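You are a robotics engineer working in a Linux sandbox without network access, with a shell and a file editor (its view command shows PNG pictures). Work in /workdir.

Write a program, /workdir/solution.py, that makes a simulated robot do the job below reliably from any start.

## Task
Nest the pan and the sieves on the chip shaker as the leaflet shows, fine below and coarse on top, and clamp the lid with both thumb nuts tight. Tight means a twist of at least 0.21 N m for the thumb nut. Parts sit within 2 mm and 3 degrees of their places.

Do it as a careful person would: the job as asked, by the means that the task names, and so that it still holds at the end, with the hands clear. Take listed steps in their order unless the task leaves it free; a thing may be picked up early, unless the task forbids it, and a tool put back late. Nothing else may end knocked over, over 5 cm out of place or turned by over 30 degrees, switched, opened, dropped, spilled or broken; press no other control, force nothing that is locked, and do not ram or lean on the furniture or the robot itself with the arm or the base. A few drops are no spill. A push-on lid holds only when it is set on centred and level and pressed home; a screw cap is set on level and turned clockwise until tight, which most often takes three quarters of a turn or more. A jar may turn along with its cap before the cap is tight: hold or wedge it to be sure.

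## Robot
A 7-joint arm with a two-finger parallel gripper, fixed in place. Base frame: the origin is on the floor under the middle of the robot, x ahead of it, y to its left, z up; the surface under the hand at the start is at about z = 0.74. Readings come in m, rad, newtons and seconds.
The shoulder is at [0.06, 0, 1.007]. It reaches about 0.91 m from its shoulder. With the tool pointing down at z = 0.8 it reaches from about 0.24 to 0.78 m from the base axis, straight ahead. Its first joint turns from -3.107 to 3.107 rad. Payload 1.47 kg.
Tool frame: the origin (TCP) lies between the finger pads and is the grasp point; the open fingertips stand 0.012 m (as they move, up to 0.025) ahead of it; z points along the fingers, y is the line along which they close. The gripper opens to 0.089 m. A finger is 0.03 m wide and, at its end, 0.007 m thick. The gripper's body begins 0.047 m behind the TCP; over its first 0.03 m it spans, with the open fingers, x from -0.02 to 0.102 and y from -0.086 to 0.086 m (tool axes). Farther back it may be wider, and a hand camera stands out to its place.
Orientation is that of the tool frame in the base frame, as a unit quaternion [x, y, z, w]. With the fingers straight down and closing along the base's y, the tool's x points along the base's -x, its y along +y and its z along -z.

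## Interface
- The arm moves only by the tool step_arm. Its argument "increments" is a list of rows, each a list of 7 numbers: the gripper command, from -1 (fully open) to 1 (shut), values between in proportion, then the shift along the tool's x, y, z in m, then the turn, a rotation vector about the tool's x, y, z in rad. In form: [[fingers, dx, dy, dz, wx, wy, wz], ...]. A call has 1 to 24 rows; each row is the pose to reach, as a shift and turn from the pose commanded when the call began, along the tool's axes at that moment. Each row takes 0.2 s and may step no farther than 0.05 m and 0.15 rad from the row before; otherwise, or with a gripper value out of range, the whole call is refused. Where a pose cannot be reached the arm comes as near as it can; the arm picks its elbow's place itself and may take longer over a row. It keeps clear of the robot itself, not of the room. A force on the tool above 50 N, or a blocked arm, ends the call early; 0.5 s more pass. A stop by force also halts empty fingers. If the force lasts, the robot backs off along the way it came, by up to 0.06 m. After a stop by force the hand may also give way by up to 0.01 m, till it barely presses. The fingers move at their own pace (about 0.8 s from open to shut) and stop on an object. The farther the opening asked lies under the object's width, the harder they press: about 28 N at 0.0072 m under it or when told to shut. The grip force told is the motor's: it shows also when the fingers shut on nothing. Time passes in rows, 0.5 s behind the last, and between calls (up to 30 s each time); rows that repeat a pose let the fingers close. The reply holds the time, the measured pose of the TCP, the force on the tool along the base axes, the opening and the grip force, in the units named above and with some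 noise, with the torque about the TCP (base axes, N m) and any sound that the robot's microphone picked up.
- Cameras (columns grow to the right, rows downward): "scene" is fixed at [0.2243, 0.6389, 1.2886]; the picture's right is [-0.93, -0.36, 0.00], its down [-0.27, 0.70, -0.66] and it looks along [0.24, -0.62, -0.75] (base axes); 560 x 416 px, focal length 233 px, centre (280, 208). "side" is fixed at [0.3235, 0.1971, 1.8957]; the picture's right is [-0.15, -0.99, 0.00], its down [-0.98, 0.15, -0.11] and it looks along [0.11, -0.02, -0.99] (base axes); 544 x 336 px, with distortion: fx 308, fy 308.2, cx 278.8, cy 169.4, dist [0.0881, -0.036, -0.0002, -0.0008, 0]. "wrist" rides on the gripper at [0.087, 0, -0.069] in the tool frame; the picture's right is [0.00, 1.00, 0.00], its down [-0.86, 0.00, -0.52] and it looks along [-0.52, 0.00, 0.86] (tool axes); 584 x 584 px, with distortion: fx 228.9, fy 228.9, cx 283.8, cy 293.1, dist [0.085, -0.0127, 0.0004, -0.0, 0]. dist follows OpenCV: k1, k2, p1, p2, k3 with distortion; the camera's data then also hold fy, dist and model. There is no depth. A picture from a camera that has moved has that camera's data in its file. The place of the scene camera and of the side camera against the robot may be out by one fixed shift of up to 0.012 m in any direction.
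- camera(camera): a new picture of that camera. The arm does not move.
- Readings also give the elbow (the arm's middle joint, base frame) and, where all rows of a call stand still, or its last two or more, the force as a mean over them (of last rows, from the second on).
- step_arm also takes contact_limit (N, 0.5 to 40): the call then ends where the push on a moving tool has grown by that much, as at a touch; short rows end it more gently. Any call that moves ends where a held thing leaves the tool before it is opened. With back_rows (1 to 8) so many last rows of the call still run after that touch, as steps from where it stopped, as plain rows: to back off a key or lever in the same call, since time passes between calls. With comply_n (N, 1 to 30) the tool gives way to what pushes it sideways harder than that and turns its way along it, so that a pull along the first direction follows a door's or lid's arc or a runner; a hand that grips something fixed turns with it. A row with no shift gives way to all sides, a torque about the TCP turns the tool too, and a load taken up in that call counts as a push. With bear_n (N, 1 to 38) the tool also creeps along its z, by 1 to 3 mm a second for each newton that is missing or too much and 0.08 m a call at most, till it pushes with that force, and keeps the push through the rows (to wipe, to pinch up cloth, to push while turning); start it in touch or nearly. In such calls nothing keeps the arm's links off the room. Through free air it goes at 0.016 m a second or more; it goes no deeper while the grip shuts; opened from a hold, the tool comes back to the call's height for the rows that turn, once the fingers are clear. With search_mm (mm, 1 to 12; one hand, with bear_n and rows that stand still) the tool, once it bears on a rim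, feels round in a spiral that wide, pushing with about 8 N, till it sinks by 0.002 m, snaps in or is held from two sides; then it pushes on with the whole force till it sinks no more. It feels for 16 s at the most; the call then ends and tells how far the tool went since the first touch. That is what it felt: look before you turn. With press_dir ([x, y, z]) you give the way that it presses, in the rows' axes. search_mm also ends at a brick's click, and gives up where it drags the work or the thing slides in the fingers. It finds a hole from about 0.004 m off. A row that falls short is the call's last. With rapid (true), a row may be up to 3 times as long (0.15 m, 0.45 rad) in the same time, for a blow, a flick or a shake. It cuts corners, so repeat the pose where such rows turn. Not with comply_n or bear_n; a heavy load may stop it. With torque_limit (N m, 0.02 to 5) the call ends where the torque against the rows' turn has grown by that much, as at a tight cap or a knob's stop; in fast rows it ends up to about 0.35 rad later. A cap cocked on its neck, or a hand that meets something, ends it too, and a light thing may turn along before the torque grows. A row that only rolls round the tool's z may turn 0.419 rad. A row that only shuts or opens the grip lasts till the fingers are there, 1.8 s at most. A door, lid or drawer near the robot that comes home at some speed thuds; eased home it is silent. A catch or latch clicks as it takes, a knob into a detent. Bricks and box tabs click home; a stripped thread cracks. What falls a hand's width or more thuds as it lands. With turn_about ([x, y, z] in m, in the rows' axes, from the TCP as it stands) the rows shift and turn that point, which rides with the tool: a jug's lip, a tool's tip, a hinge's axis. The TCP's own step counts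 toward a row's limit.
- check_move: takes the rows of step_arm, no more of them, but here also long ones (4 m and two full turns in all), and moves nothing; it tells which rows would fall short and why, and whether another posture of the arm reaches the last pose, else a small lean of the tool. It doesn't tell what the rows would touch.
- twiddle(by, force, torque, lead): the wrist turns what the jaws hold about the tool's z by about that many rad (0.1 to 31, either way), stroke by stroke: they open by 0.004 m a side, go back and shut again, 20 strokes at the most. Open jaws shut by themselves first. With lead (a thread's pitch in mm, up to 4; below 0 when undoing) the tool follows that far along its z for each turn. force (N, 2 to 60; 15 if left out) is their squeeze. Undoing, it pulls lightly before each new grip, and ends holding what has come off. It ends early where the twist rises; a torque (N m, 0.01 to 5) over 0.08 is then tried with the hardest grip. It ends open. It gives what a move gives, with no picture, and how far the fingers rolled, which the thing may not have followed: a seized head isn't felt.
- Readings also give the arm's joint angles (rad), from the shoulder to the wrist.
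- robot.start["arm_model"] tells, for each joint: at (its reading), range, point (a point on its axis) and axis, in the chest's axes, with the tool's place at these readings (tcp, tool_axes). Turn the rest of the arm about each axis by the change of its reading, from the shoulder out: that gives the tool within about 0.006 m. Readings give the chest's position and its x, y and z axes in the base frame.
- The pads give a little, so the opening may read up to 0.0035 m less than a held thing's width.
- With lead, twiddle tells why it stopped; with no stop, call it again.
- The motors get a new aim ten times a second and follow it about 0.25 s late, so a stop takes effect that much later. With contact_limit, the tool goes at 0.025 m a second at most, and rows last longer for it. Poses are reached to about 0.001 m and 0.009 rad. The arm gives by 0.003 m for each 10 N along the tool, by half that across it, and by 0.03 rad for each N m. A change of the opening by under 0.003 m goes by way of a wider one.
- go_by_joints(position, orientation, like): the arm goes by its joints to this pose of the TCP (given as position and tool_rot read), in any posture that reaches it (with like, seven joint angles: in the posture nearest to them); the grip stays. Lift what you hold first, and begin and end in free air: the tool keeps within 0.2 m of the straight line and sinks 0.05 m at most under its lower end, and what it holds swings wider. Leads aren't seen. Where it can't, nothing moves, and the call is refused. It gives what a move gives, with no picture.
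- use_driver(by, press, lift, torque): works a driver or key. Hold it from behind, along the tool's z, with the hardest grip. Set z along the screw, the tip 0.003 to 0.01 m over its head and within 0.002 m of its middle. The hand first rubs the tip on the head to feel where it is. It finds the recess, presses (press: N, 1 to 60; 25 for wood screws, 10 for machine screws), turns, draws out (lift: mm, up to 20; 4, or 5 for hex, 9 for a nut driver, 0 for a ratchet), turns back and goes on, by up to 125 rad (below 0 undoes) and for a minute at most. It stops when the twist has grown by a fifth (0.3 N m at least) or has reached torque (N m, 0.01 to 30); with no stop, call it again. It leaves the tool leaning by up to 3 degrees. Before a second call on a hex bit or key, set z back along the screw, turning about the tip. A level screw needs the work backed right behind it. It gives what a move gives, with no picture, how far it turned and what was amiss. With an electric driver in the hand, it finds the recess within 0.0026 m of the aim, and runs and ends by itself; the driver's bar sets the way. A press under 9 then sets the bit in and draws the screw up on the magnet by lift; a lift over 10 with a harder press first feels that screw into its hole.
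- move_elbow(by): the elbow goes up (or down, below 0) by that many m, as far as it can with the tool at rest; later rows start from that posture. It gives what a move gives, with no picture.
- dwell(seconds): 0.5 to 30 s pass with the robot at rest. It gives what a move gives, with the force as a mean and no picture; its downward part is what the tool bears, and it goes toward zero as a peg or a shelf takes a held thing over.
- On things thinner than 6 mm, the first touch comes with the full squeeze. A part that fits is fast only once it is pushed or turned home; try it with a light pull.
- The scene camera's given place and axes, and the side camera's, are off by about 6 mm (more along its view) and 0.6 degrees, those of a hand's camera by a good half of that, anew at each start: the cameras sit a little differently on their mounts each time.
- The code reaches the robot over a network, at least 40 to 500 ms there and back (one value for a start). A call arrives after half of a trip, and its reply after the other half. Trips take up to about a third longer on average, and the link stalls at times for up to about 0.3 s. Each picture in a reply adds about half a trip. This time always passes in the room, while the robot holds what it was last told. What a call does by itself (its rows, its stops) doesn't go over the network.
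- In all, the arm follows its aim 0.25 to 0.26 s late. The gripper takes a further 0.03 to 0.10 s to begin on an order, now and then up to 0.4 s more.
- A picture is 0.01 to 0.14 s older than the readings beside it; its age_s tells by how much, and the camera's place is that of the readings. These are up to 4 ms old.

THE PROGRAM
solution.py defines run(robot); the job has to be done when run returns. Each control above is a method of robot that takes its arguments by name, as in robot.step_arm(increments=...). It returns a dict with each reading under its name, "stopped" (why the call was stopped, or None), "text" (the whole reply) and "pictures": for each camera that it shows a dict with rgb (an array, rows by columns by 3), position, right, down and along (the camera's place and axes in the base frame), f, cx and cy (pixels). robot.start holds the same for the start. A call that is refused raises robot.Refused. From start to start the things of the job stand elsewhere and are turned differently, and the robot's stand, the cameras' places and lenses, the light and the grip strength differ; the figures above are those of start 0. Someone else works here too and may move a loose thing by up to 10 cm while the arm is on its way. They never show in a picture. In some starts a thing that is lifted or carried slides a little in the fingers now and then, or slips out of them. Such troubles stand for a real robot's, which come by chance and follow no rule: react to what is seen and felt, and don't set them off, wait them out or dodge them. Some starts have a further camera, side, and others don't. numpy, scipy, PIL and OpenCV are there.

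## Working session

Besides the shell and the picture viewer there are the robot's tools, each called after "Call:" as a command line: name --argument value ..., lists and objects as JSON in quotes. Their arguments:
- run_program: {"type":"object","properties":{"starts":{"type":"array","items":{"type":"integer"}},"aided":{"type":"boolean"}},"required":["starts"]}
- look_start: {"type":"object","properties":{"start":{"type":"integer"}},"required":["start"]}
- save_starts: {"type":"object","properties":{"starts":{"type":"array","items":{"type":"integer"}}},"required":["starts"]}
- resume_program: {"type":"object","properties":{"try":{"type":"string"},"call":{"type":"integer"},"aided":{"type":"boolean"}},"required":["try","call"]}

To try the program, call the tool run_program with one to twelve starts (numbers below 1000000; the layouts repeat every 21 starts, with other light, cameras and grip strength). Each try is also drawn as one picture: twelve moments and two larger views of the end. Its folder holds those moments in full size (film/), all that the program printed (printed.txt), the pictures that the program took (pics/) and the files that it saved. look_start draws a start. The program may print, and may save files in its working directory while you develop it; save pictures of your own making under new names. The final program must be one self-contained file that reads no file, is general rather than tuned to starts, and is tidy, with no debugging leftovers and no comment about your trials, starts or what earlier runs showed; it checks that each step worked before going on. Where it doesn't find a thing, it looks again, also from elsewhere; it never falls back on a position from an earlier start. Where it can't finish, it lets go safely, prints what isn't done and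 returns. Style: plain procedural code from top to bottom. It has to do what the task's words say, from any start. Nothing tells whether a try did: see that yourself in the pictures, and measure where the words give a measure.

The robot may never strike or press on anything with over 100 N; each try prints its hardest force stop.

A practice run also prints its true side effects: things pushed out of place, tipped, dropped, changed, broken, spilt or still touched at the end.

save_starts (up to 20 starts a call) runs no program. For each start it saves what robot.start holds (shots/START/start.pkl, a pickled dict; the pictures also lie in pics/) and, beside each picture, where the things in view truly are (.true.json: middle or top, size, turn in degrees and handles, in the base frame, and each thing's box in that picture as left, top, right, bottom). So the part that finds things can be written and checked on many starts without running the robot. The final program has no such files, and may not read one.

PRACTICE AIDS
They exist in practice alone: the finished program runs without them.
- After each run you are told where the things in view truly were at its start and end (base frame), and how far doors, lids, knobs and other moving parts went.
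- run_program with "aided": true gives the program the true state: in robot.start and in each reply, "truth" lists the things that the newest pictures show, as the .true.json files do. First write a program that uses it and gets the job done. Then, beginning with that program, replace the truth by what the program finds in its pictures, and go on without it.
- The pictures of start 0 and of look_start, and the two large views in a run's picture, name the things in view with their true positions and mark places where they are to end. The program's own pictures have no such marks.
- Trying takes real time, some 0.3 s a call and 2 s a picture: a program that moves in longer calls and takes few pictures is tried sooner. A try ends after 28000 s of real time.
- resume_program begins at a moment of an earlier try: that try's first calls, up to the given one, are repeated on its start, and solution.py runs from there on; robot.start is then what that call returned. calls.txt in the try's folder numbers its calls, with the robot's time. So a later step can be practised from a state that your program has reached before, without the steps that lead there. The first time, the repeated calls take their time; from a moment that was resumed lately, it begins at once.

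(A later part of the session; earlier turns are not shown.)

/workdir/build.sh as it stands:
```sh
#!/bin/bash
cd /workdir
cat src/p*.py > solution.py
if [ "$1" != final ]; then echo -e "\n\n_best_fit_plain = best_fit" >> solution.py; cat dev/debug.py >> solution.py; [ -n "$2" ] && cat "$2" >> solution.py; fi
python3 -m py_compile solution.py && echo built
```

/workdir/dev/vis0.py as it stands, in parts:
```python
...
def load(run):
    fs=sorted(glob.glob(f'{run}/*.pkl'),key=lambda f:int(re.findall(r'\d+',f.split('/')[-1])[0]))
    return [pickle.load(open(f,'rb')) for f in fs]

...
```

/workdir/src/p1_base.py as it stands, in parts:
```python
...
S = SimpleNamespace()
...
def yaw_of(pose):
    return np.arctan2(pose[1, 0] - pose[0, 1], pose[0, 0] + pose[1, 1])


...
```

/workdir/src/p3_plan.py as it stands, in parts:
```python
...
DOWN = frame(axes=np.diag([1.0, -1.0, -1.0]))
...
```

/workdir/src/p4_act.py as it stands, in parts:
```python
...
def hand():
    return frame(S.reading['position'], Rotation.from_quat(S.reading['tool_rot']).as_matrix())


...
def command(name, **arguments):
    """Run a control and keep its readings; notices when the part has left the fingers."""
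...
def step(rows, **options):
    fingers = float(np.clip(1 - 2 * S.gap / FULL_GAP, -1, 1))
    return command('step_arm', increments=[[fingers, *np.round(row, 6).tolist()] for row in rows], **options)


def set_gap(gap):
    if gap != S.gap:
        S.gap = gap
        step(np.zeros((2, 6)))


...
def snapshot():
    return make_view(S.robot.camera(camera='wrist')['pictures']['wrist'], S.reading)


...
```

```bash
cd /workdir; ls runs | tail -30; ls runs/014_start1 | head -20; tail -c 9000 runs/014_start1/trace.txt
```

```text
008_start18
009_start18
010_start18
011_start1
011_start17
011_start3
011_start7
011_start8
011_start9
012_start0
012_start1
012_start10
012_start11
012_start2
012_start3
012_start4
012_start5
012_start6
012_start7
012_start8
012_start9
013_start5
014_start0
014_start1
014_start10
014_start18
014_start3
014_start5
014_start6
014_start8
calls.txt
film
film.png
pics
printed.txt
solution.py
trace.txt
v000.pkl
v001.pkl
v002.pkl
v003.pkl
v004.pkl
v005.pkl
v006.pkl
v007.pkl
v008.pkl
v009.pkl
v010.pkl
v011.pkl
v012.pkl
 
 622.5 #379    step 2  <0.5342 0.3454 0.9642 y123.8 t0.3 v> F [0.3, -0.8, -0.4] M [0.02, 0.02, -0.01] g 0.0442 j3 0.003  
 623.5 #380    step 2  <0.5336 0.3446 0.9642 y123.8 t0.3 v> F [0.2, 0.6, 0.3] M [0.01, -0.02, 0.02] g 0.0442 j3 0.003  
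 624.4 #381    step 2  <0.5331 0.3459 0.9644 y123.8 t0.3 v> F [-1.1, -0.1, 0.5] M [0.04, 0.01, 0.0] g 0.0442 j3 0.005  
 625.8 #382    step 2  <0.5330 0.3458 0.9644 y123.8 t0.3 v> F [-0.7, -0.3, 0.6] M [-0.05, 0.04, 0.0] g 0.029 j3 0.005  mean force: [-0.36, -0.4, 0.06]
 628.9 #383    step 13 {'torque_limit': 0.28} <0.5335 0.3460 0.9643 y90.9 t0.3 v> F [0.9, 0.9, 0.6] M [0.02, 0.02, 0.02] g 0.029 j3 -0.063  
 632.1 #384    step 13 {'torque_limit': 0.28} <0.5342 0.3458 0.9641 y57.7 t0.3 v> F [2.3, -1.1, -0.9] M [-0.04, 0.0, 0.08] g 0.029 j3 -0.185  
 633.3 #385    step 2  <0.5332 0.3463 0.9640 y57.7 t0.3 v> F [0.2, 0.5, -0.4] M [0.02, 0.03, 0.03] g 0.0441 j3 -0.185  mean force: [0.54, 0.04, -0.04]
 633.3 #385   < stroke  = [<0.5335 0.3453 0.9370 y57.9 t0.0>, None]
 633.3 #385   > stroke [<0.5335 0.3453 0.9370 y57.9 t0.0>, [<0.0000 0.0000 0.0272 y0.0 t0.0 v>, 2.5299, -1.2701], 3.1416, 0.0500, 0.2800]
 634.6 #386    step 4  <0.5323 0.3453 0.9643 y118.1 t0.5 v> F [0.2, 0.1, -0.5] M [0.0, 0.0, -0.01] g 0.0441 j3 -0.014  
 635.6 #387    step 2  <0.5340 0.3460 0.9642 y118.0 t0.4 v> F [0.3, -0.4, 0.5] M [-0.04, 0.02, -0.02] g 0.0441 j3 -0.016  
 636.5 #388    step 2  <0.5347 0.3447 0.9643 y118.0 t0.4 v> F [0.6, 1.0, 0.4] M [-0.03, 0.02, 0.0] g 0.0441 j3 -0.016  
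 637.5 #389    step 2  <0.5338 0.3454 0.9643 y118.2 t0.4 v> F [0.3, -0.2, 0.4] M [0.02, -0.02, 0.01] g 0.0441 j3 -0.016  
 638.9 #390    step 2  <0.5338 0.3453 0.9643 y117.9 t0.4 v> F [-0.7, -0.1, -1.2] M [-0.02, 0.04, 0.03] g 0.0288 j3 -0.016  mean force: [-0.08, -0.15, 0.39]
 642.0 #391    step 13 {'torque_limit': 0.28} <0.5338 0.3453 0.9642 y84.7 t0.4 v> F [-1.9, -3.7, 0.7] M [0.02, 0.03, 0.04] g 0.0288 j3 -0.084  
 645.2 #392    step 13 {'torque_limit': 0.28} <0.5339 0.3453 0.9641 y52.1 t0.5 v> F [1.5, -2.1, 0.7] M [0.03, -0.05, 0.04] g 0.0288 j3 -0.195  
 646.4 #393    step 2  <0.5335 0.3456 0.9648 y52.1 t0.5 v> F [-0.5, 0.8, -0.6] M [0.01, -0.05, 0.01] g 0.0446 j3 -0.194  mean force: [0.05, -0.82, -0.47]
 646.4 #393   < stroke  = [<0.5335 0.3453 0.9368 y52.1 t0.0>, None]
 646.4 #393   > stroke [<0.5335 0.3453 0.9368 y52.1 t0.0>, [<0.0000 0.0000 0.0272 y0.0 t0.0 v>, 2.5299, -1.2701], 3.1416, 0.0500, 0.2800]
 647.9 #394    step 5  <0.5320 0.3455 0.9636 y142.1 t0.5 v> F [-0.6, 0.3, 0.9] M [0.01, 0.0, -0.02] g 0.0446 j3 0.059  
 648.9 #395    step 2  <0.5342 0.3448 0.9644 y141.9 t0.3 v> F [0.3, -0.1, 0.6] M [-0.05, -0.01, 0.02] g 0.0446 j3 0.058  
 649.8 #396    step 2  <0.5335 0.3463 0.9644 y142.1 t0.3 v> F [0.6, -0.4, 0.1] M [-0.01, -0.01, 0.0] g 0.0446 j3 0.058  
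 650.8 #397    step 2  <0.5339 0.3445 0.9644 y142.0 t0.3 v> F [0.1, 0.0, 0.7] M [-0.01, -0.01, -0.03] g 0.0446 j3 0.058  
 651.8 #398    step 2  <0.5342 0.3453 0.9643 y142.1 t0.3 v> F [0.8, 0.0, 0.4] M [-0.01, 0.0, -0.05] g 0.0446 j3 0.058  
 653.2 #399    step 2  <0.5339 0.3448 0.9646 y142.1 t0.2 v> F [-1.7, -3.0, -0.2] M [-0.04, 0.03, 0.0] g 0.0291 j3 0.058  mean force: [-1.23, -1.12, 0.27]
 657.1 #400    step 13 {'torque_limit': 0.28} <0.5337 0.3448 0.9645 y109.1 t0.4 v> F [-2.4, -3.2, 1.0] M [-0.01, -0.09, 0.06] g 0.0291 j3 -0.054  
 660.3 #401    step 13 {'torque_limit': 0.28} <0.5335 0.3448 0.9644 y76.1 t0.2 v> F [-1.0, -2.3, 0.5] M [-0.15, -0.01, 0.21] g 0.0291 j3 -0.12  
 661.4 #402    step 2  <0.5337 0.3458 0.9654 y76.1 t0.2 v> F [0.6, 0.5, -0.4] M [0.03, 0.01, 0.01] g 0.0443 j3 -0.119  mean force: [-0.23, -0.72, -0.31]
 661.4 #402   < stroke  = [<0.5335 0.3453 0.9365 y76.1 t0.0>, None]
 661.4 #402   > stroke [<0.5335 0.3453 0.9365 y76.1 t0.0>, [<0.0000 0.0000 0.0272 y0.0 t0.0 v>, 2.5299, -1.2701], 3.1416, 0.0500, 0.2800]
 662.8 #403    step 4  <0.5335 0.3458 0.9656 y136.0 t0.3 v> F [-0.2, 1.0, 0.2] M [0.01, 0.02, -0.01] g 0.0443 j3 0.047  
 663.8 #404    step 2  <0.5342 0.3456 0.9623 y136.2 t0.3 v> F [-0.8, 0.4, -0.2] M [0.01, -0.01, 0.04] g 0.0443 j3 0.049  
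 664.7 #405    step 2  <0.5328 0.3462 0.9638 y136.2 t0.1 v> F [0.1, 0.1, -0.3] M [-0.04, -0.04, 0.03] g 0.0443 j3 0.049  
 665.8 #406    step 2  <0.5344 0.3446 0.9637 y136.2 t0.1 v> F [-0.8, -0.1, -0.5] M [0.02, 0.0, 0.01] g 0.0443 j3 0.049  
 666.8 #407    step 2  <0.5341 0.3456 0.9638 y136.2 t0.1 v> F [0.1, -0.3, 0.0] M [0.0, -0.01, -0.01] g 0.0443 j3 0.049  
 668.1 #408    step 2  <0.5331 0.3459 0.9636 y136.2 t0.3 v> F [-1.2, -1.1, 0.5] M [-0.07, 0.11, -0.03] g 0.0287 j3 0.049  mean force: [-0.39, -0.21, 0.13]
 672.5 #409    step 13 {'torque_limit': 0.28} <0.5336 0.3461 0.9635 y103.6 t0.3 v> F [2.1, 2.0, -0.5] M [0.03, 0.14, 0.18] g 0.0287 j3 -0.068  
 676.0 #410    step 13 {'torque_limit': 0.28} <0.5337 0.3459 0.9633 y70.6 t0.3 v> F [3.7, 2.9, -0.1] M [-0.09, -0.04, 0.23] g 0.0287 j3 -0.134  
 677.8 #411    step 2  <0.5337 0.3459 0.9634 y70.6 t0.3 v> F [-1.1, 0.3, 0.6] M [0.02, -0.02, -0.01] g 0.0443 j3 -0.134  mean force: [0.11, 0.09, -0.17]
 677.8 #411   < stroke  = [<0.5335 0.3453 0.9363 y70.5 t0.0>, None]
 677.8 #411   > stroke [<0.5335 0.3453 0.9363 y70.5 t0.0>, [<0.0000 0.0000 0.0272 y0.0 t0.0 v>, 2.5299, -1.2701], 3.1416, 0.0500, 0.2800]
 679.2 #412    step 4  <0.5323 0.3457 0.9638 y130.3 t0.1 v> F [-1.0, 0.2, -0.4] M [0.0, -0.01, -0.03] g 0.0443 j3 0.031  
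 680.1 #413    step 2  <0.5336 0.3453 0.9637 y130.2 t0.1 v> F [0.2, 0.8, -0.4] M [0.01, 0.0, 0.05] g 0.0443 j3 0.03  
 681.5 #414    step 2  <0.5335 0.3452 0.9637 y130.2 t0.1 v> F [-0.3, -1.0, 1.3] M [0.06, -0.08, -0.02] g 0.0292 j3 0.03  mean force: [-0.41, -0.57, 0.19]
 682.5 #415    step 13 {'torque_limit': 0.28} <0.5334 0.3452 0.9637 y128.4 t0.1 v> F [1.4, -0.2, 0.3] M [0.04, 0.09, -0.19] g 0.0292 j3 0.028 stopped in row 3: the torque grew by the amount asked; the commanded p 
 683.9 #416    step 2  <0.5335 0.3453 0.9638 y129.1 t0.1 v> F [-0.3, 0.2, 0.4] M [0.01, -0.01, -0.01] g 0.044 j3 0.03  mean force: [-0.17, -0.01, -0.19]
 683.9 #416   < stroke  = [<0.5335 0.3453 0.9363 y128.7 t0.0>, stopped in row 3: the torque grew by the amount asked; the c]
 683.9 #417    look 63  coarse sieve[0.485, 0.294, 0.909]y-170.0t0 clamp lid[0.484, 0.294, 0.945]y-135.0t0 thumb nut[0.534, 0.345, 0.944]y-125.0t0
 683.9 #417    < best_fit  = [<0.5335 0.3453 0.9364 y133.4 t0.0>, 0.8081]
 683.9 #417   < see_nut  = [<0.5335 0.3453 0.9364 y133.4 t0.0>, 0.8081]
 683.9 #417  < tighten  = <0.5335 0.3453 0.9363 y128.7 t0.0>
 683.9 #417  > tighten [<0.4331 0.2421 0.9358 y57.8 t0.0>]
 683.9 #417   < turning_grip  = [<0.0000 0.0000 0.0272 y0.0 t0.0 v>, 2.4754, -1.3246]
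 685.5 #418   step 4  <0.5349 0.3453 1.0316 y129.1 t0.2 v> F [0.4, 0.0, -0.3] M [0.01, -0.03, 0.02] g 0.0442 j3 0.038  
 687.1 #419   go_b 0  <0.4328 0.2413 1.0302 y141.8 t0.2 v> F [0.3, -0.1, 0.0] M [0.03, -0.01, 0.02] g 0.044 j3 0.04  
 688.2 #420   step 3  <0.4324 0.2435 0.9847 y141.7 t0.1 v> F [0.8, 1.5, -0.5] M [0.0, -0.01, 0.02] g 0.044 j3 0.044  
 689.2 #421   step 2  <0.4339 0.2431 0.9839 y141.7 t0.2 v> F [-0.3, 0.6, -0.6] M [0.01, -0.03, 0.0] g 0.044 j3 0.044  
 690.2 #422   step 2  <0.4328 0.2411 0.9822 y141.7 t0.2 v> F [-0.4, -0.1, 0.6] M [-0.01, 0.03, -0.01] g 0.044 j3 0.042  
 691.1 #423   step 2  <0.4332 0.2419 0.9831 y141.7 t0.2 v> F [-0.2, -0.3, 0.9] M [-0.01, 0.0, 0.02] g 0.044 j3 0.042  
 693.1 #424   step 7 {'contact_limit': 4} <0.4327 0.2425 0.9629 y141.7 t0.2 v> F [-0.2, 0.4, 0.1] M [-0.03, -0.04, -0.01] g 0.044 j3 0.045  
 693.1 #424   > stroke [<0.4331 0.2421 0.9358 y57.8 t0.0>, [<0.0000 0.0000 0.0272 y0.0 t0.0 v>, 2.4754, -1.3246], 3.1416, 0.0500, 0.2800]
 694.2 #425    step 3  <0.4330 0.2420 0.9624 y117.9 t0.1 v> F [0.1, 0.0, 0.2] M [-0.01, -0.03, 0.01] g 0.044 j3 0.061  
 695.2 #426    step 2  <0.4342 0.2416 0.9633 y118.0 t0.1 v> F [0.3, 0.0, -0.3] M [-0.02, 0.01, -0.01] g 0.044 j3 0.061  
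 696.1 #427    step 2  <0.4328 0.2422 0.9634 y118.0 t0.0 v> F [0.1, -0.4, -0.1] M [-0.01, 0.06, -0.01] g 0.044 j3 0.061  
 697.5 #428    step 2  <0.4330 0.2422 0.9634 y118.0 t0.1 v> F [1.6, 1.2, -0.9] M [0.1, -0.26, 0.04] g 0.0287 j3 0.061  mean force: [0.47, 0.39, 0.76]
 698.4 #429    step 13 {'torque_limit': 0.28} <0.4331 0.2422 0.9633 y117.4 t0.2 v> F [-0.6, 0.1, 2.2] M [0.01, -0.11, -0.26] g 0.0293 j3 0.063 stopped in row 2: the torque grew by the amount asked; the commanded p 
 699.5 #430    step 2  <0.4331 0.2422 0.9633 y117.9 t0.1 v> F [-0.3, -0.3, 0.7] M [0.04, -0.01, 0.01] g 0.0443 j3 0.063  mean force: [0.08, 0.38, -0.26]
 699.5 #430   < stroke  = [<0.4331 0.2421 0.9358 y117.2 t0.0>, stopped in row 2: the torque grew by the amount asked; the c]
 699.5 #431    look 64 
 699.5 #431    < best_fit  = [<0.4331 0.2421 0.9363 y117.7 t0.0>, 0.8226]
 699.5 #431   < see_nut  = [<0.4331 0.2421 0.9363 y117.7 t0.0>, 0.8226]
 699.5 #431  < tighten  = <0.4331 0.2421 0.9358 y117.2 t0.0>
 701.2 #432  step 4  <0.4330 0.2408 1.0297 y117.9 t0.1 v> F [-0.1, -0.6, 0.3] M [0.01, 0.05, 0.04] g 0.0443 j3 0.063  
```

View /workdir/start0/pics/000_scene.png

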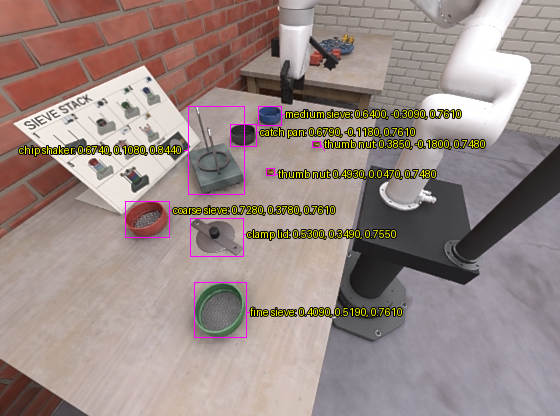

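```bash
cd /workdir; grep -h "search_mm" runs/014_*/trace.txt | sed 's/{[^}]*}//' | cut -c1-420 | head -20; grep -c "> insert" runs/014_*/trace.txt; cat runs/014_start1/printed.txt | tail -20; tail -3 runs/014_start1/calls.txt
```

```text
 245.8 #153     step 2  <0.4846 0.2933 0.9641 y-43.3 t0.3 v> F [2.0, -2.2, 6.0] M [0.04, -0.05, -0.04] g 0.0254 j3 0.024  mean force: [0.98, -0.53, 5.72] | the tool went since the first touch: [-0.0001, -0.0006, -0.0017]
 210.9 #130     step 2  <0.4712 -0.2185 0.9612 y-82.3 t1.4 v> F [-6.3, -5.0, 6.3] M [-0.03, -0.12, -0.12] g 0.0253 j3 -0.04  mean force: [0.33, -0.37, 5.9] | the tool went since the first touch: [0.0024, 0.0022, -0.0014]
 249.8 #157     step 2  <0.5419 -0.2150 0.9682 y84.6 t0.9 v> F [0.6, -0.3, -0.7] M [-0.02, 0.0, -0.04] g 0.0286 j3 0.017 stopped in row 2: it sank and bears again, or is held from two sides;  mean force: [-0.1, -0.27, 6.7] | the tool went since the first touch: [-0.0012, -0.0016, -0.0044]
  98.4 #47      step 2  <0.6321 -0.3002 0.8295 y-78.9 t0.5 v> F [-1.0, 0.4, 0.2] M [0.01, -0.01, 0.0] g 0.0043 j3 -0.035 stopped in row 2: it sank and bears again, or is held from two sides;  mean force: [-0.28, -0.06, 6.7] | the tool went since the first touch: [0.0003, 0.0014, -0.0046]
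 326.0 #180     step 2  <0.5783 -0.1425 0.9695 y92.9 t0.5 v> F [-0.2, 0.2, 0.5] M [0.01, 0.01, 0.0] g 0.029 j3 0.003 stopped in row 2: it sank and bears again, or is held from two sides;  mean force: [-1.31, 0.35, 6.8] | the tool went since the first touch: [-0.0009, 0.0001, -0.004]
 120.2 #57      step 2  <0.6712 -0.2073 0.8286 y-91.8 t0.3 v> F [-2.2, 0.0, 9.3] M [0.05, 0.05, 0.06] g 0.0043 j3 -0.042  mean force: [-0.01, 0.49, 6.75] | the tool went since the first touch: [-0.0011, 0.0032, -0.0002]
 293.1 #175     step 2  <0.3827 -0.4026 0.9618 y-80.9 t1.2 v> F [-0.1, 0.7, 6.9] M [0.02, 0.02, 0.1] g 0.0258 j3 -0.054  mean force: [0.3, 0.67, 5.94] | the tool went since the first touch: [-0.0004, 0.0011, -0.0014]
 352.1 #206     step 2  <0.4531 -0.3865 0.9686 y62.5 t0.0 v> F [-0.4, 0.8, 6.4] M [0.06, -0.01, 0.04] g 0.0291 j3 -0.019  mean force: [-0.19, 0.69, 6.8] | the tool went since the first touch: [-0.0001, 0.0, -0.0021]
runs/014_start0/trace.txt:5
runs/014_start1/trace.txt:8
runs/014_start10/trace.txt:5
runs/014_start18/trace.txt:7
runs/014_start3/trace.txt:5
runs/014_start5/trace.txt:7
runs/014_start6/trace.txt:6
runs/014_start8/trace.txt:7
end t 701.2 views 65 cpu 50
430 699.5 s step_arm
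431 699.6 s camera
432 701.2 s step_arm
```

```bash
cd /workdir; awk '/> start_nut/{p=1} /< start_nut/{p=0} p' runs/014_start18/trace.txt | cut -c1-260 | head -50; cat dev/ex7.py
```

```text
 234.0 #149   > start_nut [5]
 234.0 #149    > bring [5]
 237.2 #150     go_b 0  <0.5419 -0.2140 1.0289 y85.1 t0.1 v> F [1.2, 0.4, -1.1] M [0.03, -0.02, -0.02] g 0.0286 j3 0.021  
 237.2 #151     look 40  thumb nut[0.542, -0.214, 1.012]y132.0t0
 237.2 #151     < best_fit  = [<0.5417 -0.2134 1.0025 y86.6 t1.8>, 0.8634]
 237.2 #151     load [-0.0003  0.      0.0267] axis [ 0.  0. -1.] True
 237.2 #151      < best_fit  = [<0.4701 -0.2229 0.7384 y5.9 t0.0>, 0.5246]
 237.2 #151     < shaker_stays  = True
 237.2 #151    < bring  = <0.5419 -0.2144 0.9414 y84.9 t0.0>
 237.2 #151    > insert [<0.5419 -0.2144 0.9414 y84.9 t0.0>, 0.0040]
 238.8 #152     step 3  <0.5423 -0.2146 0.9834 y84.9 t0.1 v> F [-1.4, -0.4, -1.8] M [0.0, -0.03, 0.0] g 0.0286 j3 0.019  
 238.8 #153     look 41  thumb nut[0.542, -0.214, 0.966]y131.0t1
 238.8 #153     < best_fit  = [<0.5421 -0.2146 0.9565 y86.4 t1.3>, 0.8610]
 238.8 #153     load [-0.0003  0.      0.0267] axis [ 0.  0. -1.] True
 240.0 #154     step 2  <0.5413 -0.2139 0.9766 y84.9 t0.3 v> F [-0.4, 0.4, -0.3] M [0.01, 0.03, 0.0] g 0.0286 j3 0.019  
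 241.0 #155     step 2  <0.5424 -0.2143 0.9754 y84.9 t0.3 v> F [0.2, 0.1, -1.3] M [0.01, -0.01, -0.01] g 0.0286 j3 0.019  
 242.5 #156     step 6 {'contact_limit': 3} <0.5429 -0.2136 0.9726 y84.9 t0.3 v> F [0.0, -0.4, -0.2] M [0.02, -0.01, 0.0] g 0.0286 j3 0.019 stopped in row 5: the force on the tool changed by as much as was aske 
 249.8 #157     step 2 {'bear_n': 8, 'search_mm': 4} <0.5419 -0.2150 0.9682 y84.6 t0.9 v> F [0.6, -0.3, -0.7] M [-0.02, 0.0, -0.04] g 0.0286 j3 0.017 stopped in row 2: it sank and bears again, or is held from two sides;  mean force: [-0.1, -0.27, 6.7] | the to
 249.8 #158     look 42  thumb nut[0.542, -0.215, 0.951]y131.0t0
 249.8 #158     < best_fit  = [<0.5420 -0.2155 0.9410 y86.2 t1.3>, 0.8438]
 249.8 #158     load [-0.0003  0.      0.0267] axis [ 0.  0. -1.] True
 251.3 #159    step 3 {'contact_limit': 3} <0.5419 -0.2150 0.9682 y84.7 t0.8 v> F [0.5, -1.0, -0.1] M [-0.01, 0.02, 0.02] g 0.0286 j3 0.017 stopped in row 3: the force on the tool changed by as much as was aske 
 256.6 #160    step 24 {'torque_limit': 0.15} <0.5419 -0.2143 0.9675 y-95.3 t0.9 v> F [0.2, 3.2, -0.3] M [-0.04, -0.01, 0.01] g 0.0286 j3 -0.234  
 257.9 #161    step 4 {'contact_limit': 4} <0.5419 -0.2143 0.9675 y-95.2 t0.9 v> F [-1.4, 0.7, -1.2] M [0.01, 0.02, -0.04] g 0.0286 j3 -0.234 stopped in row 3: the force on the tool changed by as much as was aske 
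 259.5 #162    step 5 {'contact_limit': 6} <0.5419 -0.2143 0.9675 y-95.1 t1.1 v> F [0.1, 0.8, 0.0] M [0.04, -0.01, 0.0] g 0.0286 j3 -0.234 stopped in row 5: the force on the tool changed by as much as was aske 
 260.7 #163    step 2  <0.5419 -0.2143 0.9675 y-95.2 t1.1 v> F [-0.2, 0.3, 0.2] M [-0.01, 0.02, 0.01] g 0.0481 j3 -0.234  mean force: [-0.32, -0.09, -0.28]
 376.2 #233   > start_nut [6]
 376.2 #233    > bring [6]
 379.4 #234     go_b 0  <0.3990 -0.2295 1.0284 y74.9 t0.3 v> F [-0.3, 0.2, -1.4] M [0.03, 0.02, 0.0] g 0.0293 j3 0.0  
 379.4 #235     look 50  thumb nut[0.399, -0.229, 1.01]y87.0t0
 379.4 #235     < best_fit  = [<0.3989 -0.2291 0.9998 y72.6 t1.5>, 0.8974]
 379.4 #235     load [0.0008 0.     0.0282] axis [ 0.  0. -1.] True
 379.4 #235      < best_fit  = [<0.4706 -0.2216 0.7384 y5.8 t0.0>, 0.5320]
 379.4 #235     < shaker_stays  = True
 379.4 #235    < bring  = <0.3987 -0.2292 0.9414 y74.8 t0.0>
 379.4 #235    > insert [<0.3987 -0.2292 0.9414 y74.8 t0.0>, 0.0040]
 381.0 #236     step 3  <0.3974 -0.2301 0.9863 y74.8 t0.2 v> F [0.8, 0.6, -1.0] M [0.01, -0.01, 0.01] g 0.0293 j3 -0.009  
 381.0 #237     look 51  thumb nut[0.398, -0.229, 0.968]y87.0t0
 381.0 #237     < best_fit  = [<0.3976 -0.2296 0.9578 y72.7 t1.9>, 0.8844]
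 381.0 #237     load [0.0008 0.     0.0282] axis [ 0.  0. -1.] True
 382.2 #238     step 2  <0.3988 -0.2305 0.9771 y74.8 t0.2 v> F [-0.2, -0.3, -0.4] M [-0.01, 0.02, -0.01] g 0.0293 j3 -0.009  
 383.9 #239     step 6 {'contact_limit': 3} <0.3984 -0.2304 0.9698 y74.8 t0.2 v> F [0.6, 0.3, 0.3] M [0.0, 0.02, 0.01] g 0.0293 j3 -0.01 stopped in row 5: the force on the tool changed by as much as was aske 
 384.8 #240    step 4 {'contact_limit': 3} <0.3984 -0.2304 0.9698 y74.8 t0.2 v> F [-0.5, 0.1, 1.2] M [0.04, 0.03, 0.03] g 0.0293 j3 -0.01 stopped in row 2: the force on the tool changed by as much as was aske 
 390.2 #241    step 24 {'torque_limit': 0.15} <0.3990 -0.2287 0.9692 y-105.2 t0.4 v> F [-2.2, 4.5, -0.8] M [0.03, 0.19, 0.05] g 0.0293 j3 0.195  
 391.7 #242    step 5 {'contact_limit': 4} <0.3990 -0.2287 0.9692 y-105.2 t0.3 v> F [0.0, 0.1, -0.2] M [0.03, 0.04, -0.01] g 0.0293 j3 0.195 stopped in row 5: the force on the tool changed by as much as was aske 
 393.4 #243    step 5 {'contact_limit': 6} <0.3990 -0.2287 0.9692 y-105.2 t0.3 v> F [-0.3, -0.5, 0.0] M [0.04, 0.01, -0.03] g 0.0293 j3 0.194 stopped in row 5: the force on the tool changed by as much as was aske 
 394.6 #244    step 2  <0.3990 -0.2287 0.9692 y-105.2 t0.3 v> F [-0.4, -0.2, 0.5] M [-0.04, 0.01, 0.02] g 0.0481 j3 0.194  mean force: [0.21, -0.11, -0.07]

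def do_job():
    move(raised(hand(), max(0, S.table + 0.36 - hand()[2, 3])))
    travel(outlook(0.3, 0.55, 0.25, 0))
    def show(tag):
        h=hand(); d=inverse(h0)@h
        print(tag, (d[:3,3]*1000).round(1), (rotvec_of(d)*1000).round(0), ((np.array(S.reading['joint angles'])-j0)*1000).round(0))
    h0=hand(); j0=np.array(S.reading['joint angles'])
    for axis,size in ((0,0.0004),(1,0.0004),(5,0.003)):
        tot=0
        for sg in [1]*8+[-1]*12+[1]*4:
            r=np.zeros(6); r[axis]=sg*size; tot+=sg*size
            step([r,r]); show(f'a{axis} {tot*1000:5.1f}')
    rng=np.random.default_rng(0)
    for k in range(8):
        r=np.zeros(6); r[:3]=rng.normal(size=3)*0.01; r[3:]=rng.normal(size=3)*0.04
        step([r,r*0,r*0]); show('back')
    for k in range(3):
        step([r*0,r*0]); show('rest')
```

```bash
cd /workdir; cat runs/013_start5/printed.txt | cut -c1-110 | head -90
```

```text
a0   0.4 [ 0.8 -0.1 -1. ] [-0.  2.  2.] [ 0.  2.  0. -5.  0.  1.  2.]
a0   0.8 [ 0.8 -0.1 -1. ] [-0.  2.  2.] [ 0.  2.  0. -5.  0.  3.  2.]
a0   1.2 [ 0.8  0.  -1. ] [-0.  2.  2.] [ 0.  2.  0. -5.  0.  3.  2.]
a0   1.6 [ 0.8 -0.1 -1. ] [-0.  2.  2.] [ 0.  2.  0. -5.  0.  3.  2.]
a0   2.0 [ 2.   0.3 -1.1] [-0.  2.  2.] [ -1.   7.   0. -12.   0.   5.   2.]
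a0   2.4 [ 1.9  0.3 -1. ] [-0.  2.  2.] [ -1.   6.   0. -12.   0.   3.   2.]
a0   2.8 [ 3.2 -0.2 -0.9] [-0.  2.  2.] [  0.   9.   0. -16.   0.   5.   2.]
a0   3.2 [ 3.2 -0.1 -0.9] [-0.  2.  2.] [  0.   9.   0. -16.   0.   5.   2.]
a0   2.8 [ 3.2 -0.1 -0.9] [-0.  2.  2.] [  0.   9.   0. -16.   0.   5.   2.]
a0   2.4 [ 3.2 -0.1 -0.9] [-0.  2.  2.] [  0.   9.   0. -16.   0.   5.   2.]
a0   2.0 [ 2.2  0.6 -1. ] [-0.  2.  2.] [ -1.   6.   0. -12.   0.   5.   2.]
a0   1.6 [ 1.3  0.9 -0.9] [-0.  2.  2.] [-1.  4.  0. -7.  0.  3.  0.]
a0   1.2 [ 1.4  0.9 -0.9] [-0.  2.  2.] [-1.  4.  0. -7.  0.  3.  0.]
a0   0.8 [ 0.9 -0.1 -0.9] [-0.  2.  2.] [ 0.  2.  0. -5.  0.  3.  2.]
a0   0.4 [ 0.9 -0.  -0.9] [-0.  2.  2.] [ 0.  2.  0. -5.  0.  3.  2.]
a0   0.0 [-0.2  0.4 -0.7] [-0.  2.  2.] [-1. -1.  0.  0.  0.  1.  2.]
a0  -0.4 [-0.2  0.3 -0.7] [-0.  2.  2.] [-1. -1.  0. -2.  0.  1.  2.]
a0  -0.8 [-0.2  0.3 -0.7] [-0.  2.  2.] [-1. -1.  0. -2.  0.  1.  2.]
a0  -1.2 [-1.2  0.8 -0.8] [-0.  2.  2.] [-1. -5.  0.  4.  0.  0.  0.]
a0  -1.6 [-1.5 -0.4 -0.8] [-0.  2.  2.] [ 0. -7.  0.  5.  0.  0.  2.]
a0  -1.2 [-1.4 -0.2 -0.8] [-0.  2.  2.] [ 0. -7.  0.  5.  0.  0.  2.]
a0  -0.8 [-1.1  1.  -0.8] [-0.  2.  2.] [-1. -5.  0.  4.  0.  0.  0.]
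a0  -0.4 [-0.   0.4 -0.8] [-0.  2.  2.] [-1. -1.  0.  0.  0.  1.  2.]
a0   0.0 [-0.   0.4 -0.7] [-0.  2.  2.] [-1. -1.  0.  0.  0.  1.  2.]
a1   0.4 [ 0.4  1.4 -0.7] [-0.  2.  2.] [-3.  0.  0. -2.  0.  1.  0.]
a1   0.8 [ 0.3  1.3 -0.6] [-0.  2.  2.] [-1.  0.  0. -2.  0.  1.  0.]
a1   1.2 [ 0.3  1.3 -0.6] [-0.  2.  2.] [-1.  0.  0. -2.  0.  1.  0.]
a1   1.6 [ 0.9  2.5 -0.9] [-0.  2.  2.] [-3.  2. -1. -5.  0.  1. -1.]
a1   2.0 [ 0.9  2.3 -0.8] [-0.  2.  2.] [-3.  0.  0. -3.  0.  1. -1.]
a1   2.4 [ 1.2  3.2 -0.9] [-0.  2.  2.] [-5.  2. -1. -7.  1.  3. -3.]
a1   2.8 [ 1.1  3.1 -0.8] [-0.  2.  2.] [-5.  2. -1. -7.  0.  3. -3.]
a1   3.2 [ 1.1  3.1 -0.8] [-0.  2.  2.] [-5.  2. -1. -7.  0.  3. -3.]
a1   2.8 [ 1.1  3.1 -0.8] [-0.  2.  2.] [-5.  2. -1. -7.  0.  3. -3.]
a1   2.4 [ 1.1  3.1 -0.9] [-0.  2.  2.] [-5.  2. -1. -7.  0.  3. -3.]
a1   2.0 [ 1.1  3.1 -0.8] [-0.  2.  2.] [-5.  2. -1. -7.  0.  3. -3.]
a1   1.6 [ 0.6  2.  -0.9] [-0.  2.  2.] [-3.  0.  0. -3.  0.  1. -1.]
a1   1.2 [ 0.1  1.1 -0.7] [-0.  2.  2.] [-1.  0.  0. -2.  0.  1.  0.]
a1   0.8 [ 0.1  1.2 -0.8] [-0.  2.  2.] [-3.  0.  0. -2.  0.  1.  0.]
a1   0.4 [ 0.8 -0.2 -1. ] [-0.  2.  2.] [ 0.  2.  2. -5.  0.  1.  2.]
a1   0.0 [ 0.7  0.  -1. ] [-0.  2.  2.] [-1.  2.  0. -5.  0.  1.  2.]
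a1  -0.4 [ 0.7  0.  -1. ] [-0.  2.  2.] [-1.  2.  0. -5.  0.  1.  2.]
a1  -0.8 [ 0.3 -1.1 -0.8] [-0.  2.  2.] [ 0.  0.  2. -2.  0.  1.  4.]
a1  -1.2 [ 0.4 -0.9 -0.8] [-0.  2.  2.] [ 0.  0.  2. -3.  0.  1.  4.]
a1  -1.6 [ 0.4 -0.9 -0.9] [-0.  2.  2.] [ 0.  0.  2. -3.  0.  1.  4.]
a1  -1.2 [ 0.4 -0.9 -0.9] [-0.  2.  2.] [ 0.  0.  2. -3.  0.  1.  4.]
a1  -0.8 [ 0.4 -0.9 -0.9] [-0.  2.  2.] [ 0.  0.  2. -3.  0.  1.  4.]
a1  -0.4 [ 0.6  0.1 -0.9] [-0.  2.  2.] [-1.  2.  0. -5.  0.  1.  2.]
a1   0.0 [ 0.6 -0.  -0.9] [-0.  2.  2.] [-1.  2.  0. -5.  0.  1.  2.]
a5   3.0 [-0.2  0.4  0.3] [-0.  2.  2.] [-1. -1.  0.  2.  0. -2.  2.]
a5   6.0 [ 0.3  0.3 -0. ] [-0.  2. 10.] [ 0.  0.  0.  0.  0.  0. 11.]
a5   9.0 [ 0.4  0.2 -0. ] [-0.  2. 10.] [ 0.  0.  0.  0.  0.  0. 11.]
a5  12.0 [ 0.4  0.2 -0. ] [-0.  2. 10.] [ 0.  0.  0.  0.  0.  0. 11.]
a5  15.0 [ 0.4  0.2 -0. ] [-0.  2. 18.] [ 0.  0. -1.  0.  0.  0. 19.]
a5  18.0 [ 0.4  0.2 -0. ] [-0.  2. 18.] [ 0.  0. -1.  0.  0.  0. 19.]
a5  21.0 [ 1.  -0.3 -0. ] [-0.  2. 18.] [ 0.  4.  0. -5.  0.  0. 19.]
a5  24.0 [ 0.9 -0.2 -0. ] [-0.  2. 28.] [ 2.  4. -1. -3.  1.  0. 28.]
a5  21.0 [0.2 0.2 0.1] [-0.  2. 28.] [ 0.  0. -1.  0.  1.  0. 28.]
a5  18.0 [ 0.2  0.1 -0. ] [-0.  2. 18.] [ 0.  0.  0.  0.  0.  0. 19.]
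a5  15.0 [ 0.2  0.1 -0. ] [-0.  2. 18.] [ 0.  0.  0.  0.  0.  0. 19.]
a5  12.0 [ 0.2  0.1 -0. ] [-0.  2. 18.] [ 0.  0.  0.  0.  0.  0. 19.]
a5   9.0 [ 0.2  0.1 -0. ] [-0.  2. 10.] [-1.  0.  0.  0.  0.  0. 11.]
a5   6.0 [-0.   0.1 -1.2] [-0.  2. 10.] [-1. -1.  0. -2.  0.  1. 11.]
a5   3.0 [-0.   0.1 -1.1] [-0.  2. 10.] [-1. -1.  0. -2.  0.  1. 11.]
a5   0.0 [-0.   0.1 -1.1] [-0.  2. -0.] [-1. -1.  2. -2.  0.  1.  2.]
a5  -3.0 [-0.   0.1 -1. ] [-0.  2. -0.] [-1. -1.  2. -2.  0.  1.  2.]
a5  -6.0 [-0.   0.1 -1. ] [-0.  2. -0.] [-1. -1.  2. -2.  0.  1.  2.]
a5  -9.0 [ 1.4 -0.3 -0.2] [-0.  2. -8.] [-1.  4.  2. -5.  0.  0. -5.]
a5 -12.0 [ 1.3 -0.3 -0.1] [-0.  2. -8.] [-1.  4.  2. -3.  0.  0. -5.]
a5  -9.0 [0.  0.2 0.1] [-0.  2. -8.] [-3.  0.  2.  0.  0.  0. -7.]
a5  -6.0 [0.2 0.2 0.1] [-0.  2. -8.] [-1.  0.  2.  0.  0.  0. -7.]
a5  -3.0 [ 0.2  0.3 -1.2] [-0.  2.  2.] [-1. -1.  2. -2.  0.  1.  2.]
a5  -0.0 [ 0.2  0.3 -1.1] [-0.  2.  2.] [-1. -1.  2. -2.  0.  1.  2.]
back [ 0.9 -0.2 -0.3] [ 0. -2.  2.] [-1.  4.  2. -7.  0.  5.  4.]
back [0.3 1.  0.1] [-9.  3.  2.] [ 0.  0.  2.  0. -9. -2.  7.]
back [ 0.9 -0.6  0.2] [-4.  1. -0.] [-1.  2.  4. -2. -4.  0.  5.]
back [ 0.9 -0.8 -1.5] [-2. 10.  2.] [-3. -5.  4.  4.  0. -7.  5.]
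back [ 0.6 -0.8 -0. ] [-8.  3.  8.] [ 0. -1.  4.  2. -7. -2. 16.]
back [ 0.4 -0.2 -0.9] [-2.  2.  4.] [-3.  0.  6. -2. -4.  1.  9.]
back [ 0.2 -0.1 -1. ] [-5.  3.  2.] [-3. -3.  6.  2. -6. -2.  7.]
back [ 1.   0.1 -1.4] [-3.  4.  4.] [-5.  0.  7. -5. -4.  1.  7.]
rest [ 1.1  0.1 -1.1] [-3.  4.  4.] [-5.  2.  7. -5. -4.  1.  7.]
rest [ 1.1  0.1 -1.2] [-3.  4.  4.] [-5.  2.  7. -5. -4.  1.  7.]
rest [ 1.1  0.1 -1.2] [-3.  4.  4.] [-5.  2.  7. -5. -4.  1.  7.]
end t 109.9 views 0 cpu 1
```

```bash
cd /workdir; cat dev/ex6.py; sed -n 425,433p runs/014_start1/calls.txt; grep -n "see_nut\|> tighten" runs/014_start1/trace.txt | tail -8 | cut -c1-150
```

```text
def polar(az,r,z): return np.array([0.06+r*np.cos(az),r*np.sin(az),z])
def run(robot):
    init(robot)
    S.truth=robot.start['truth']
    p,R=pose(S.r)
    side=1 if p[1]>0 else -1
    if p[2]<1.09: goto([p[0],p[1],1.1],R,hold=0)
    k=0
    jgo(polar(0.85*side,0.5,1.12),down(0.85*side,0.35)); brief()
    for az in (0.85*side,0,-0.85*side):
        goto(polar(az,0.5,1.12),down(az,0.35),hold=3,step=0.048); brief(); shot(f's{k}'); k+=1
    sh=[t for t in S.truth if t['name']=='chip shaker']
    c=np.array(sh[0]['centre']); az=np.arctan2(c[1],c[0]-0.06); r=np.hypot(c[0]-0.06,c[1])
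    for dy in (1.5*side,0,-1.5*side):
        R=down(az+dy)
        p=polar(az,min(r,0.64),1.03)-R[:,0]*(0.0 if dy==0 else -0.04)
        goto(p,R,hold=3,step=0.048,astep=0.148); brief(); shot(f's{k}'); k+=1
    sc=robot.start['pictures']['scene']
    if abs(c[0]-0.559)<0.002:
        q=np.array(sc['position'])+0.36*np.array(sc['along']); q[2]=max(q[2]-0.08,0.98); print(q)
        az=np.arctan2(q[1],q[0]-0.06)
        goto(q+[0,0,0.05],down(az),g=gap(0.044),step=0.048)
        for j,dy in enumerate((-2.4,-1.6,-0.8,0,0.8,1.6,2.4)):
            goto(q,down(az+dy),hold=3,astep=0.148); brief(); shot(f'g{10+j}','scene')
425 694.2 s step_arm
426 695.2 s step_arm
427 696.1 s step_arm
428 697.5 s step_arm
429 698.4 s step_arm
430 699.5 s step_arm
431 699.6 s camera
432 701.2 s step_arm
572: 475.4 #296   < see_nut  = [<0.4331 0.2421 0.9387 y-40.7 t0.0>, 0.8327]
597: 505.4 #313   < see_nut  = [<0.4331 0.2421 0.9379 y-25.3 t0.0>, 0.8247]
599: 505.4 #313  > tighten [<0.4331 0.2421 0.9374 y-23.6 t0.0>]
665: 596.7 #362   < see_nut  = [<0.4331 0.2421 0.9365 y54.9 t0.0>, 0.7983]
667: 596.7 #362  > tighten [<0.5335 0.3453 0.9374 y-20.4 t0.0>]
737: 683.9 #417   < see_nut  = [<0.5335 0.3453 0.9364 y133.4 t0.0>, 0.8081]
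739: 683.9 #417  > tighten [<0.4331 0.2421 0.9358 y57.8 t0.0>]
758: 699.5 #431   < see_nut  = [<0.4331 0.2421 0.9363 y117.7 t0.0>, 0.8226]
```

```bash
cd /workdir; cat > dev/ex8.py <<'EOF'

def run(robot):
    d = _pickle.load(open('/workdir/runs/014_start1/v063.pkl', 'rb'))
    for k, v in d['S'].items(): setattr(S, k, v)
    S.robot, S.reading, S.gap = robot, robot.start, 0.044
    def show(tag):
        r = S.reading
        extra = [l for l in r['text'].split('\n') if 'sound' in l.lower() or 'mean' in l or 'stopped' in l]
        print(tag, f'y{np.degrees(yaw_of(hand() @ DOWN)):.1f}', r['ft_force'], r['ft_torque'], r['finger_gap'], r['gripper_force'], ' '.join(extra)[:150])
    print(sorted(S.reading.keys()))
    set_gap(0); show('grip')
    for k in range(40):
        row = np.array([0, 0, 0, 0, 0, 0.06])
        step([row / 2, row, row]); show(k)
        if k % 8 == 7:
            command('dwell', seconds=1.0); show('dwell')
    print(S.reading['text'])
    set_gap(0.044); show('open')
    snapshot()
EOF
./build.sh dbg dev/ex8.py
```

```text
built
```

Call:
resume_program --try "014_start1" --call 427 --aided true

```text
start 1: the program ran to its end; ended at 746 s after 48 calls; force stops 0; side effects: none; picture: runs/015_start1/film.png
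truly, at the start (base frame, m): chip shaker middle [0.483, 0.293, 0.844], turned 46.0 degrees; catch pan middle [0.737, 0.316, 0.761], turned -90.0 degrees; fine sieve middle [0.221, 0.618, 0.761], turned -2.0 degrees; medium sieve middle [0.828, 0.092, 0.761], turned -136.0 degrees; coarse sieve middle [0.518, 0.541, 0.761], turned -141.0 degrees; clamp lid middle [0.261, 0.422, 0.755], turned 33.0 degrees; thumb nut middle [0.671, 0.187, 0.748], turned 145.0 degrees; thumb nut middle [0.657, 0.387, 0.748], turned 67.0 degrees
truly, at the end (base frame, m): chip shaker middle [0.483, 0.293, 0.844], turned 46.0 degrees; catch pan middle [0.484, 0.293, 0.807], turned -151.0 degrees; fine sieve middle [0.483, 0.293, 0.841], turned -45.0 degrees; medium sieve middle [0.484, 0.293, 0.875], turned -180.0 degrees; coarse sieve middle [0.484, 0.293, 0.909], turned -169.0 degrees; clamp lid middle [0.482, 0.292, 0.948], turned -133.0 degrees; thumb nut middle [0.433, 0.242, 0.943], turned 54.0 degrees; thumb nut middle [0.559, 0.321, 0.793], turned -83.0 degrees
0.01, 0.03] 0.0294 27.5 
13 y69.8 [-0.7, -0.6, -0.5] [-0.1, -0.23, 0.0] 0.0294 27.8 
14 y66.3 [3.3, 0.7, -0.5] [0.16, -0.01, 0.04] 0.0294 27.8 
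15 y63.1 [0.8, 2.9, 0.2] [-0.11, -0.24, 0.02] 0.0294 27.6 
dwell y62.9 [1.3, 2.4, 0.2] [-0.03, -0.27, -0.01] 0.0294 27.7 mean force: [1.49, 2.64, 0.26]
16 y59.3 [3.9, 2.9, 0.3] [0.16, -0.07, 0.02] 0.0294 27.8 
17 y56.1 [3.0, 2.1, -0.4] [-0.11, -0.19, 0.02] 0.0294 28.1 
18 y52.6 [2.2, 0.0, -0.2] [0.03, -0.03, 0.03] 0.0294 28.0 
19 y48.9 [5.0, 1.5, -0.5] [0.04, 0.09, 0.02] 0.0294 28.3 
20 y45.8 [4.2, 1.7, -0.1] [0.01, -0.01, 0.05] 0.0294 28.5 
21 y42.3 [2.4, -0.6, 0.1] [0.04, 0.01, 0.05] 0.0294 27.8 
22 y38.8 [3.4, -0.3, -0.5] [-0.01, 0.04, 0.04] 0.0294 28.2 
23 y35.3 [6.6, 1.9, 0.6] [-0.03, 0.02, 0.04] 0.0294 28.5 
dwell y35.3 [5.5, 1.0, 0.9] [0.06, 0.01, 0.03] 0.0294 27.7 mean force: [6.27, 1.3, 0.05]
24 y31.8 [5.2, 0.1, -0.4] [0.05, -0.09, 0.03] 0.0294 28.3 
25 y28.4 [4.9, 0.8, 0.4] [0.0, -0.05, 0.03] 0.0294 28.5 
26 y25.1 [4.8, -0.2, -0.1] [0.01, -0.02, 0.02] 0.0294 28.1 
27 y21.6 [4.7, 0.1, -0.5] [0.0, 0.01, 0.03] 0.0294 27.9 
28 y18.1 [4.5, -1.1, 0.7] [0.01, -0.11, 0.07] 0.0294 28.0 
29 y14.5 [4.9, -1.9, -0.1] [0.08, -0.03, 0.02] 0.0294 27.8 
30 y11.3 [3.5, -3.6, 0.8] [-0.02, 0.03, 0.04] 0.0294 28.3 
31 y7.9 [5.1, -0.8, -0.6] [0.03, 0.04, 0.06] 0.0294 27.7 
dwell y7.9 [4.9, -0.8, -0.1] [0.02, 0.01, 0.02] 0.0294 27.8 mean force: [4.63, -0.53, -0.18]
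32 y4.4 [3.5, -0.5, -0.2] [-0.03, -0.06, 0.01] 0.0294 27.6 
33 y0.7 [5.6, -0.8, 0.2] [-0.03, 0.03, 0.07] 0.0294 28.0 
34 y-2.6 [3.1, -0.9, -1.3] [-0.01, 0.03, 0.01] 0.0294 27.9 
35 y-6.1 [2.7, -0.4, 0.0] [-0.01, 0.03, 0.03] 0.0294 27.6 
36 y-9.3 [2.8, -0.3, 0.3] [-0.03, 0.03, 0.04] 0.0294 27.1 
37 y-12.9 [4.5, -0.9, 1.1] [-0.02, -0.01, 0.04] 0.0294 27.6 
38 y-16.1 [3.1, 0.1, -0.1] [-0.05, 0.01, 0.0] 0.0294 28.0 
39 y-20.0 [2.5, -2.6, 0.0] [0.03, -0.02, 0.03] 0.0294 27.7 
dwell y-20.0 [4.1, -3.0, 0.3] [0.0, -0.02, 0.02] 0.0294 27.8 mean force: [3.23, -2.58, -0.09]
t: 744.5
position: [0.4339, 0.2415, 0.9629]
tool_rot: [0.985, -0.174, 0.002, -0.002]
ft_force: [4.1, -3.0, 0.3]
mean force: [3.23, -2.58, -0.09]
ft_torque: [0.0, -0.02, 0.02]
finger_gap: 0.0294
gripper_force: 27.8
joint angles: [0.461, -0.079, 0.11, 2.143, 0.01, 1.072, 0.915]
elbow: [0.0812, 0.0171, 1.3031]
chest position: [0.0, -0.0, 1.0067]
chest axes: [[1.0, 0.0, -0.0001], [0.0, 1.0, 0.0001], [0.0001, -0.0001, 1.0]]
open y-20.0 [0.0, -0.4, 1.0] [0.04, 0.01, 0.0] 0.0444 0.0 mean force: [0.08, 0.14, -0.03]
```

```bash
cd /workdir; cat t18.py; timeout 500 python3 t18.py 'runs/014_start5' 'runs/014_start6' 'runs/014_start10' 2>&1 | cut -c1-170 | head -120
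```

```text
exec(open('dev/util.py').read())
for r in sorted(sum((glob.glob(a) for a in sys.argv[1:]),[])):
    prev=None
    for f in sorted(glob.glob(r+'/v*.pkl')):
        d=pickle.load(open(f,'rb')); k=d['S']['held']
        if not k: prev=None; continue
        h=tool(d['state'])
        ts=[t for t in d['truth'] if NAMES.get(t['name'],t['name'])==k]
        if not ts: continue
        t=min(ts,key=lambda t:np.linalg.norm(t['centre']-h[:3,3]))
        loc=place(inverse(h),np.array([t['centre']]))[0]*1000
        exp=place(d['S']['load'],np.array([[0,0,{'nut':.008,'lid':.015}.get(k,.021)]]))[0]*1000
        ref=exp if prev is None else prev
        if np.linalg.norm(loc-ref)>(3 if prev is None else 2): print(f[5:],k,'first' if prev is None else '',(loc-ref).round(1),'tilt',t['tilt'],'hand',round(np.degrees(tilt_of(h))),d['where'][-4:-2])
        prev=loc
014_start10/v020.pkl medium sieve first [0.9 1.3 4.7] tilt 12 hand 12 ['fetch', 'grasp']
014_start10/v027.pkl coarse sieve  [0.1 0.2 6.7] tilt 0 hand 0 ['stack', 'bring']
014_start10/v090.pkl nut  [-1.9  0.6  0.9] tilt 5 hand 30 ['start_nut', 'bring']
014_start10/v104.pkl nut  [-2.7 -0.1  2.8] tilt 8 hand 20 ['shaker_stays', 'survey']
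014_start10/v105.pkl nut  [ 0.8 -0.4  4.1] tilt 28 hand 0 ['shaker_stays', 'shaker_views']
014_start10/v106.pkl nut  [-1.   0.1  1.9] tilt 28 hand 0 ['shaker_stays', 'shaker_views']
014_start5/v008.pkl pan first [-0.3  2.2  2.6] tilt 11 hand 11 ['fetch', 'grasp']
014_start5/v026.pkl coarse sieve first [-2.2 -1.3 -2.7] tilt 0 hand 0 ['fetch', 'grasp']
014_start5/v033.pkl lid  [-0.9  0.4  3.9] tilt 0 hand 1 ['stack', 'bring']
014_start5/v040.pkl nut  [-4.1  1.1  0.7] tilt 20 hand 20 ['shaker_stays', 'survey']
014_start5/v043.pkl nut  [-3.4 -0.8  0.6] tilt 0 hand 0 ['shaker_stays', 'shaker_views']
014_start5/v044.pkl nut  [1.8 0.6 0.7] tilt 0 hand 0 ['shaker_stays', 'shaker_views']
014_start6/v032.pkl medium sieve  [0.5 0.3 4.7] tilt 0 hand 0 ['stack', 'insert']
014_start6/v072.pkl nut  [-3.7 -0.2 -0.4] tilt 0 hand 0 ['start_nut', 'bring']
014_start6/v074.pkl nut  [-4.2 -0.3  0.5] tilt 20 hand 20 ['shaker_stays', 'survey']
```

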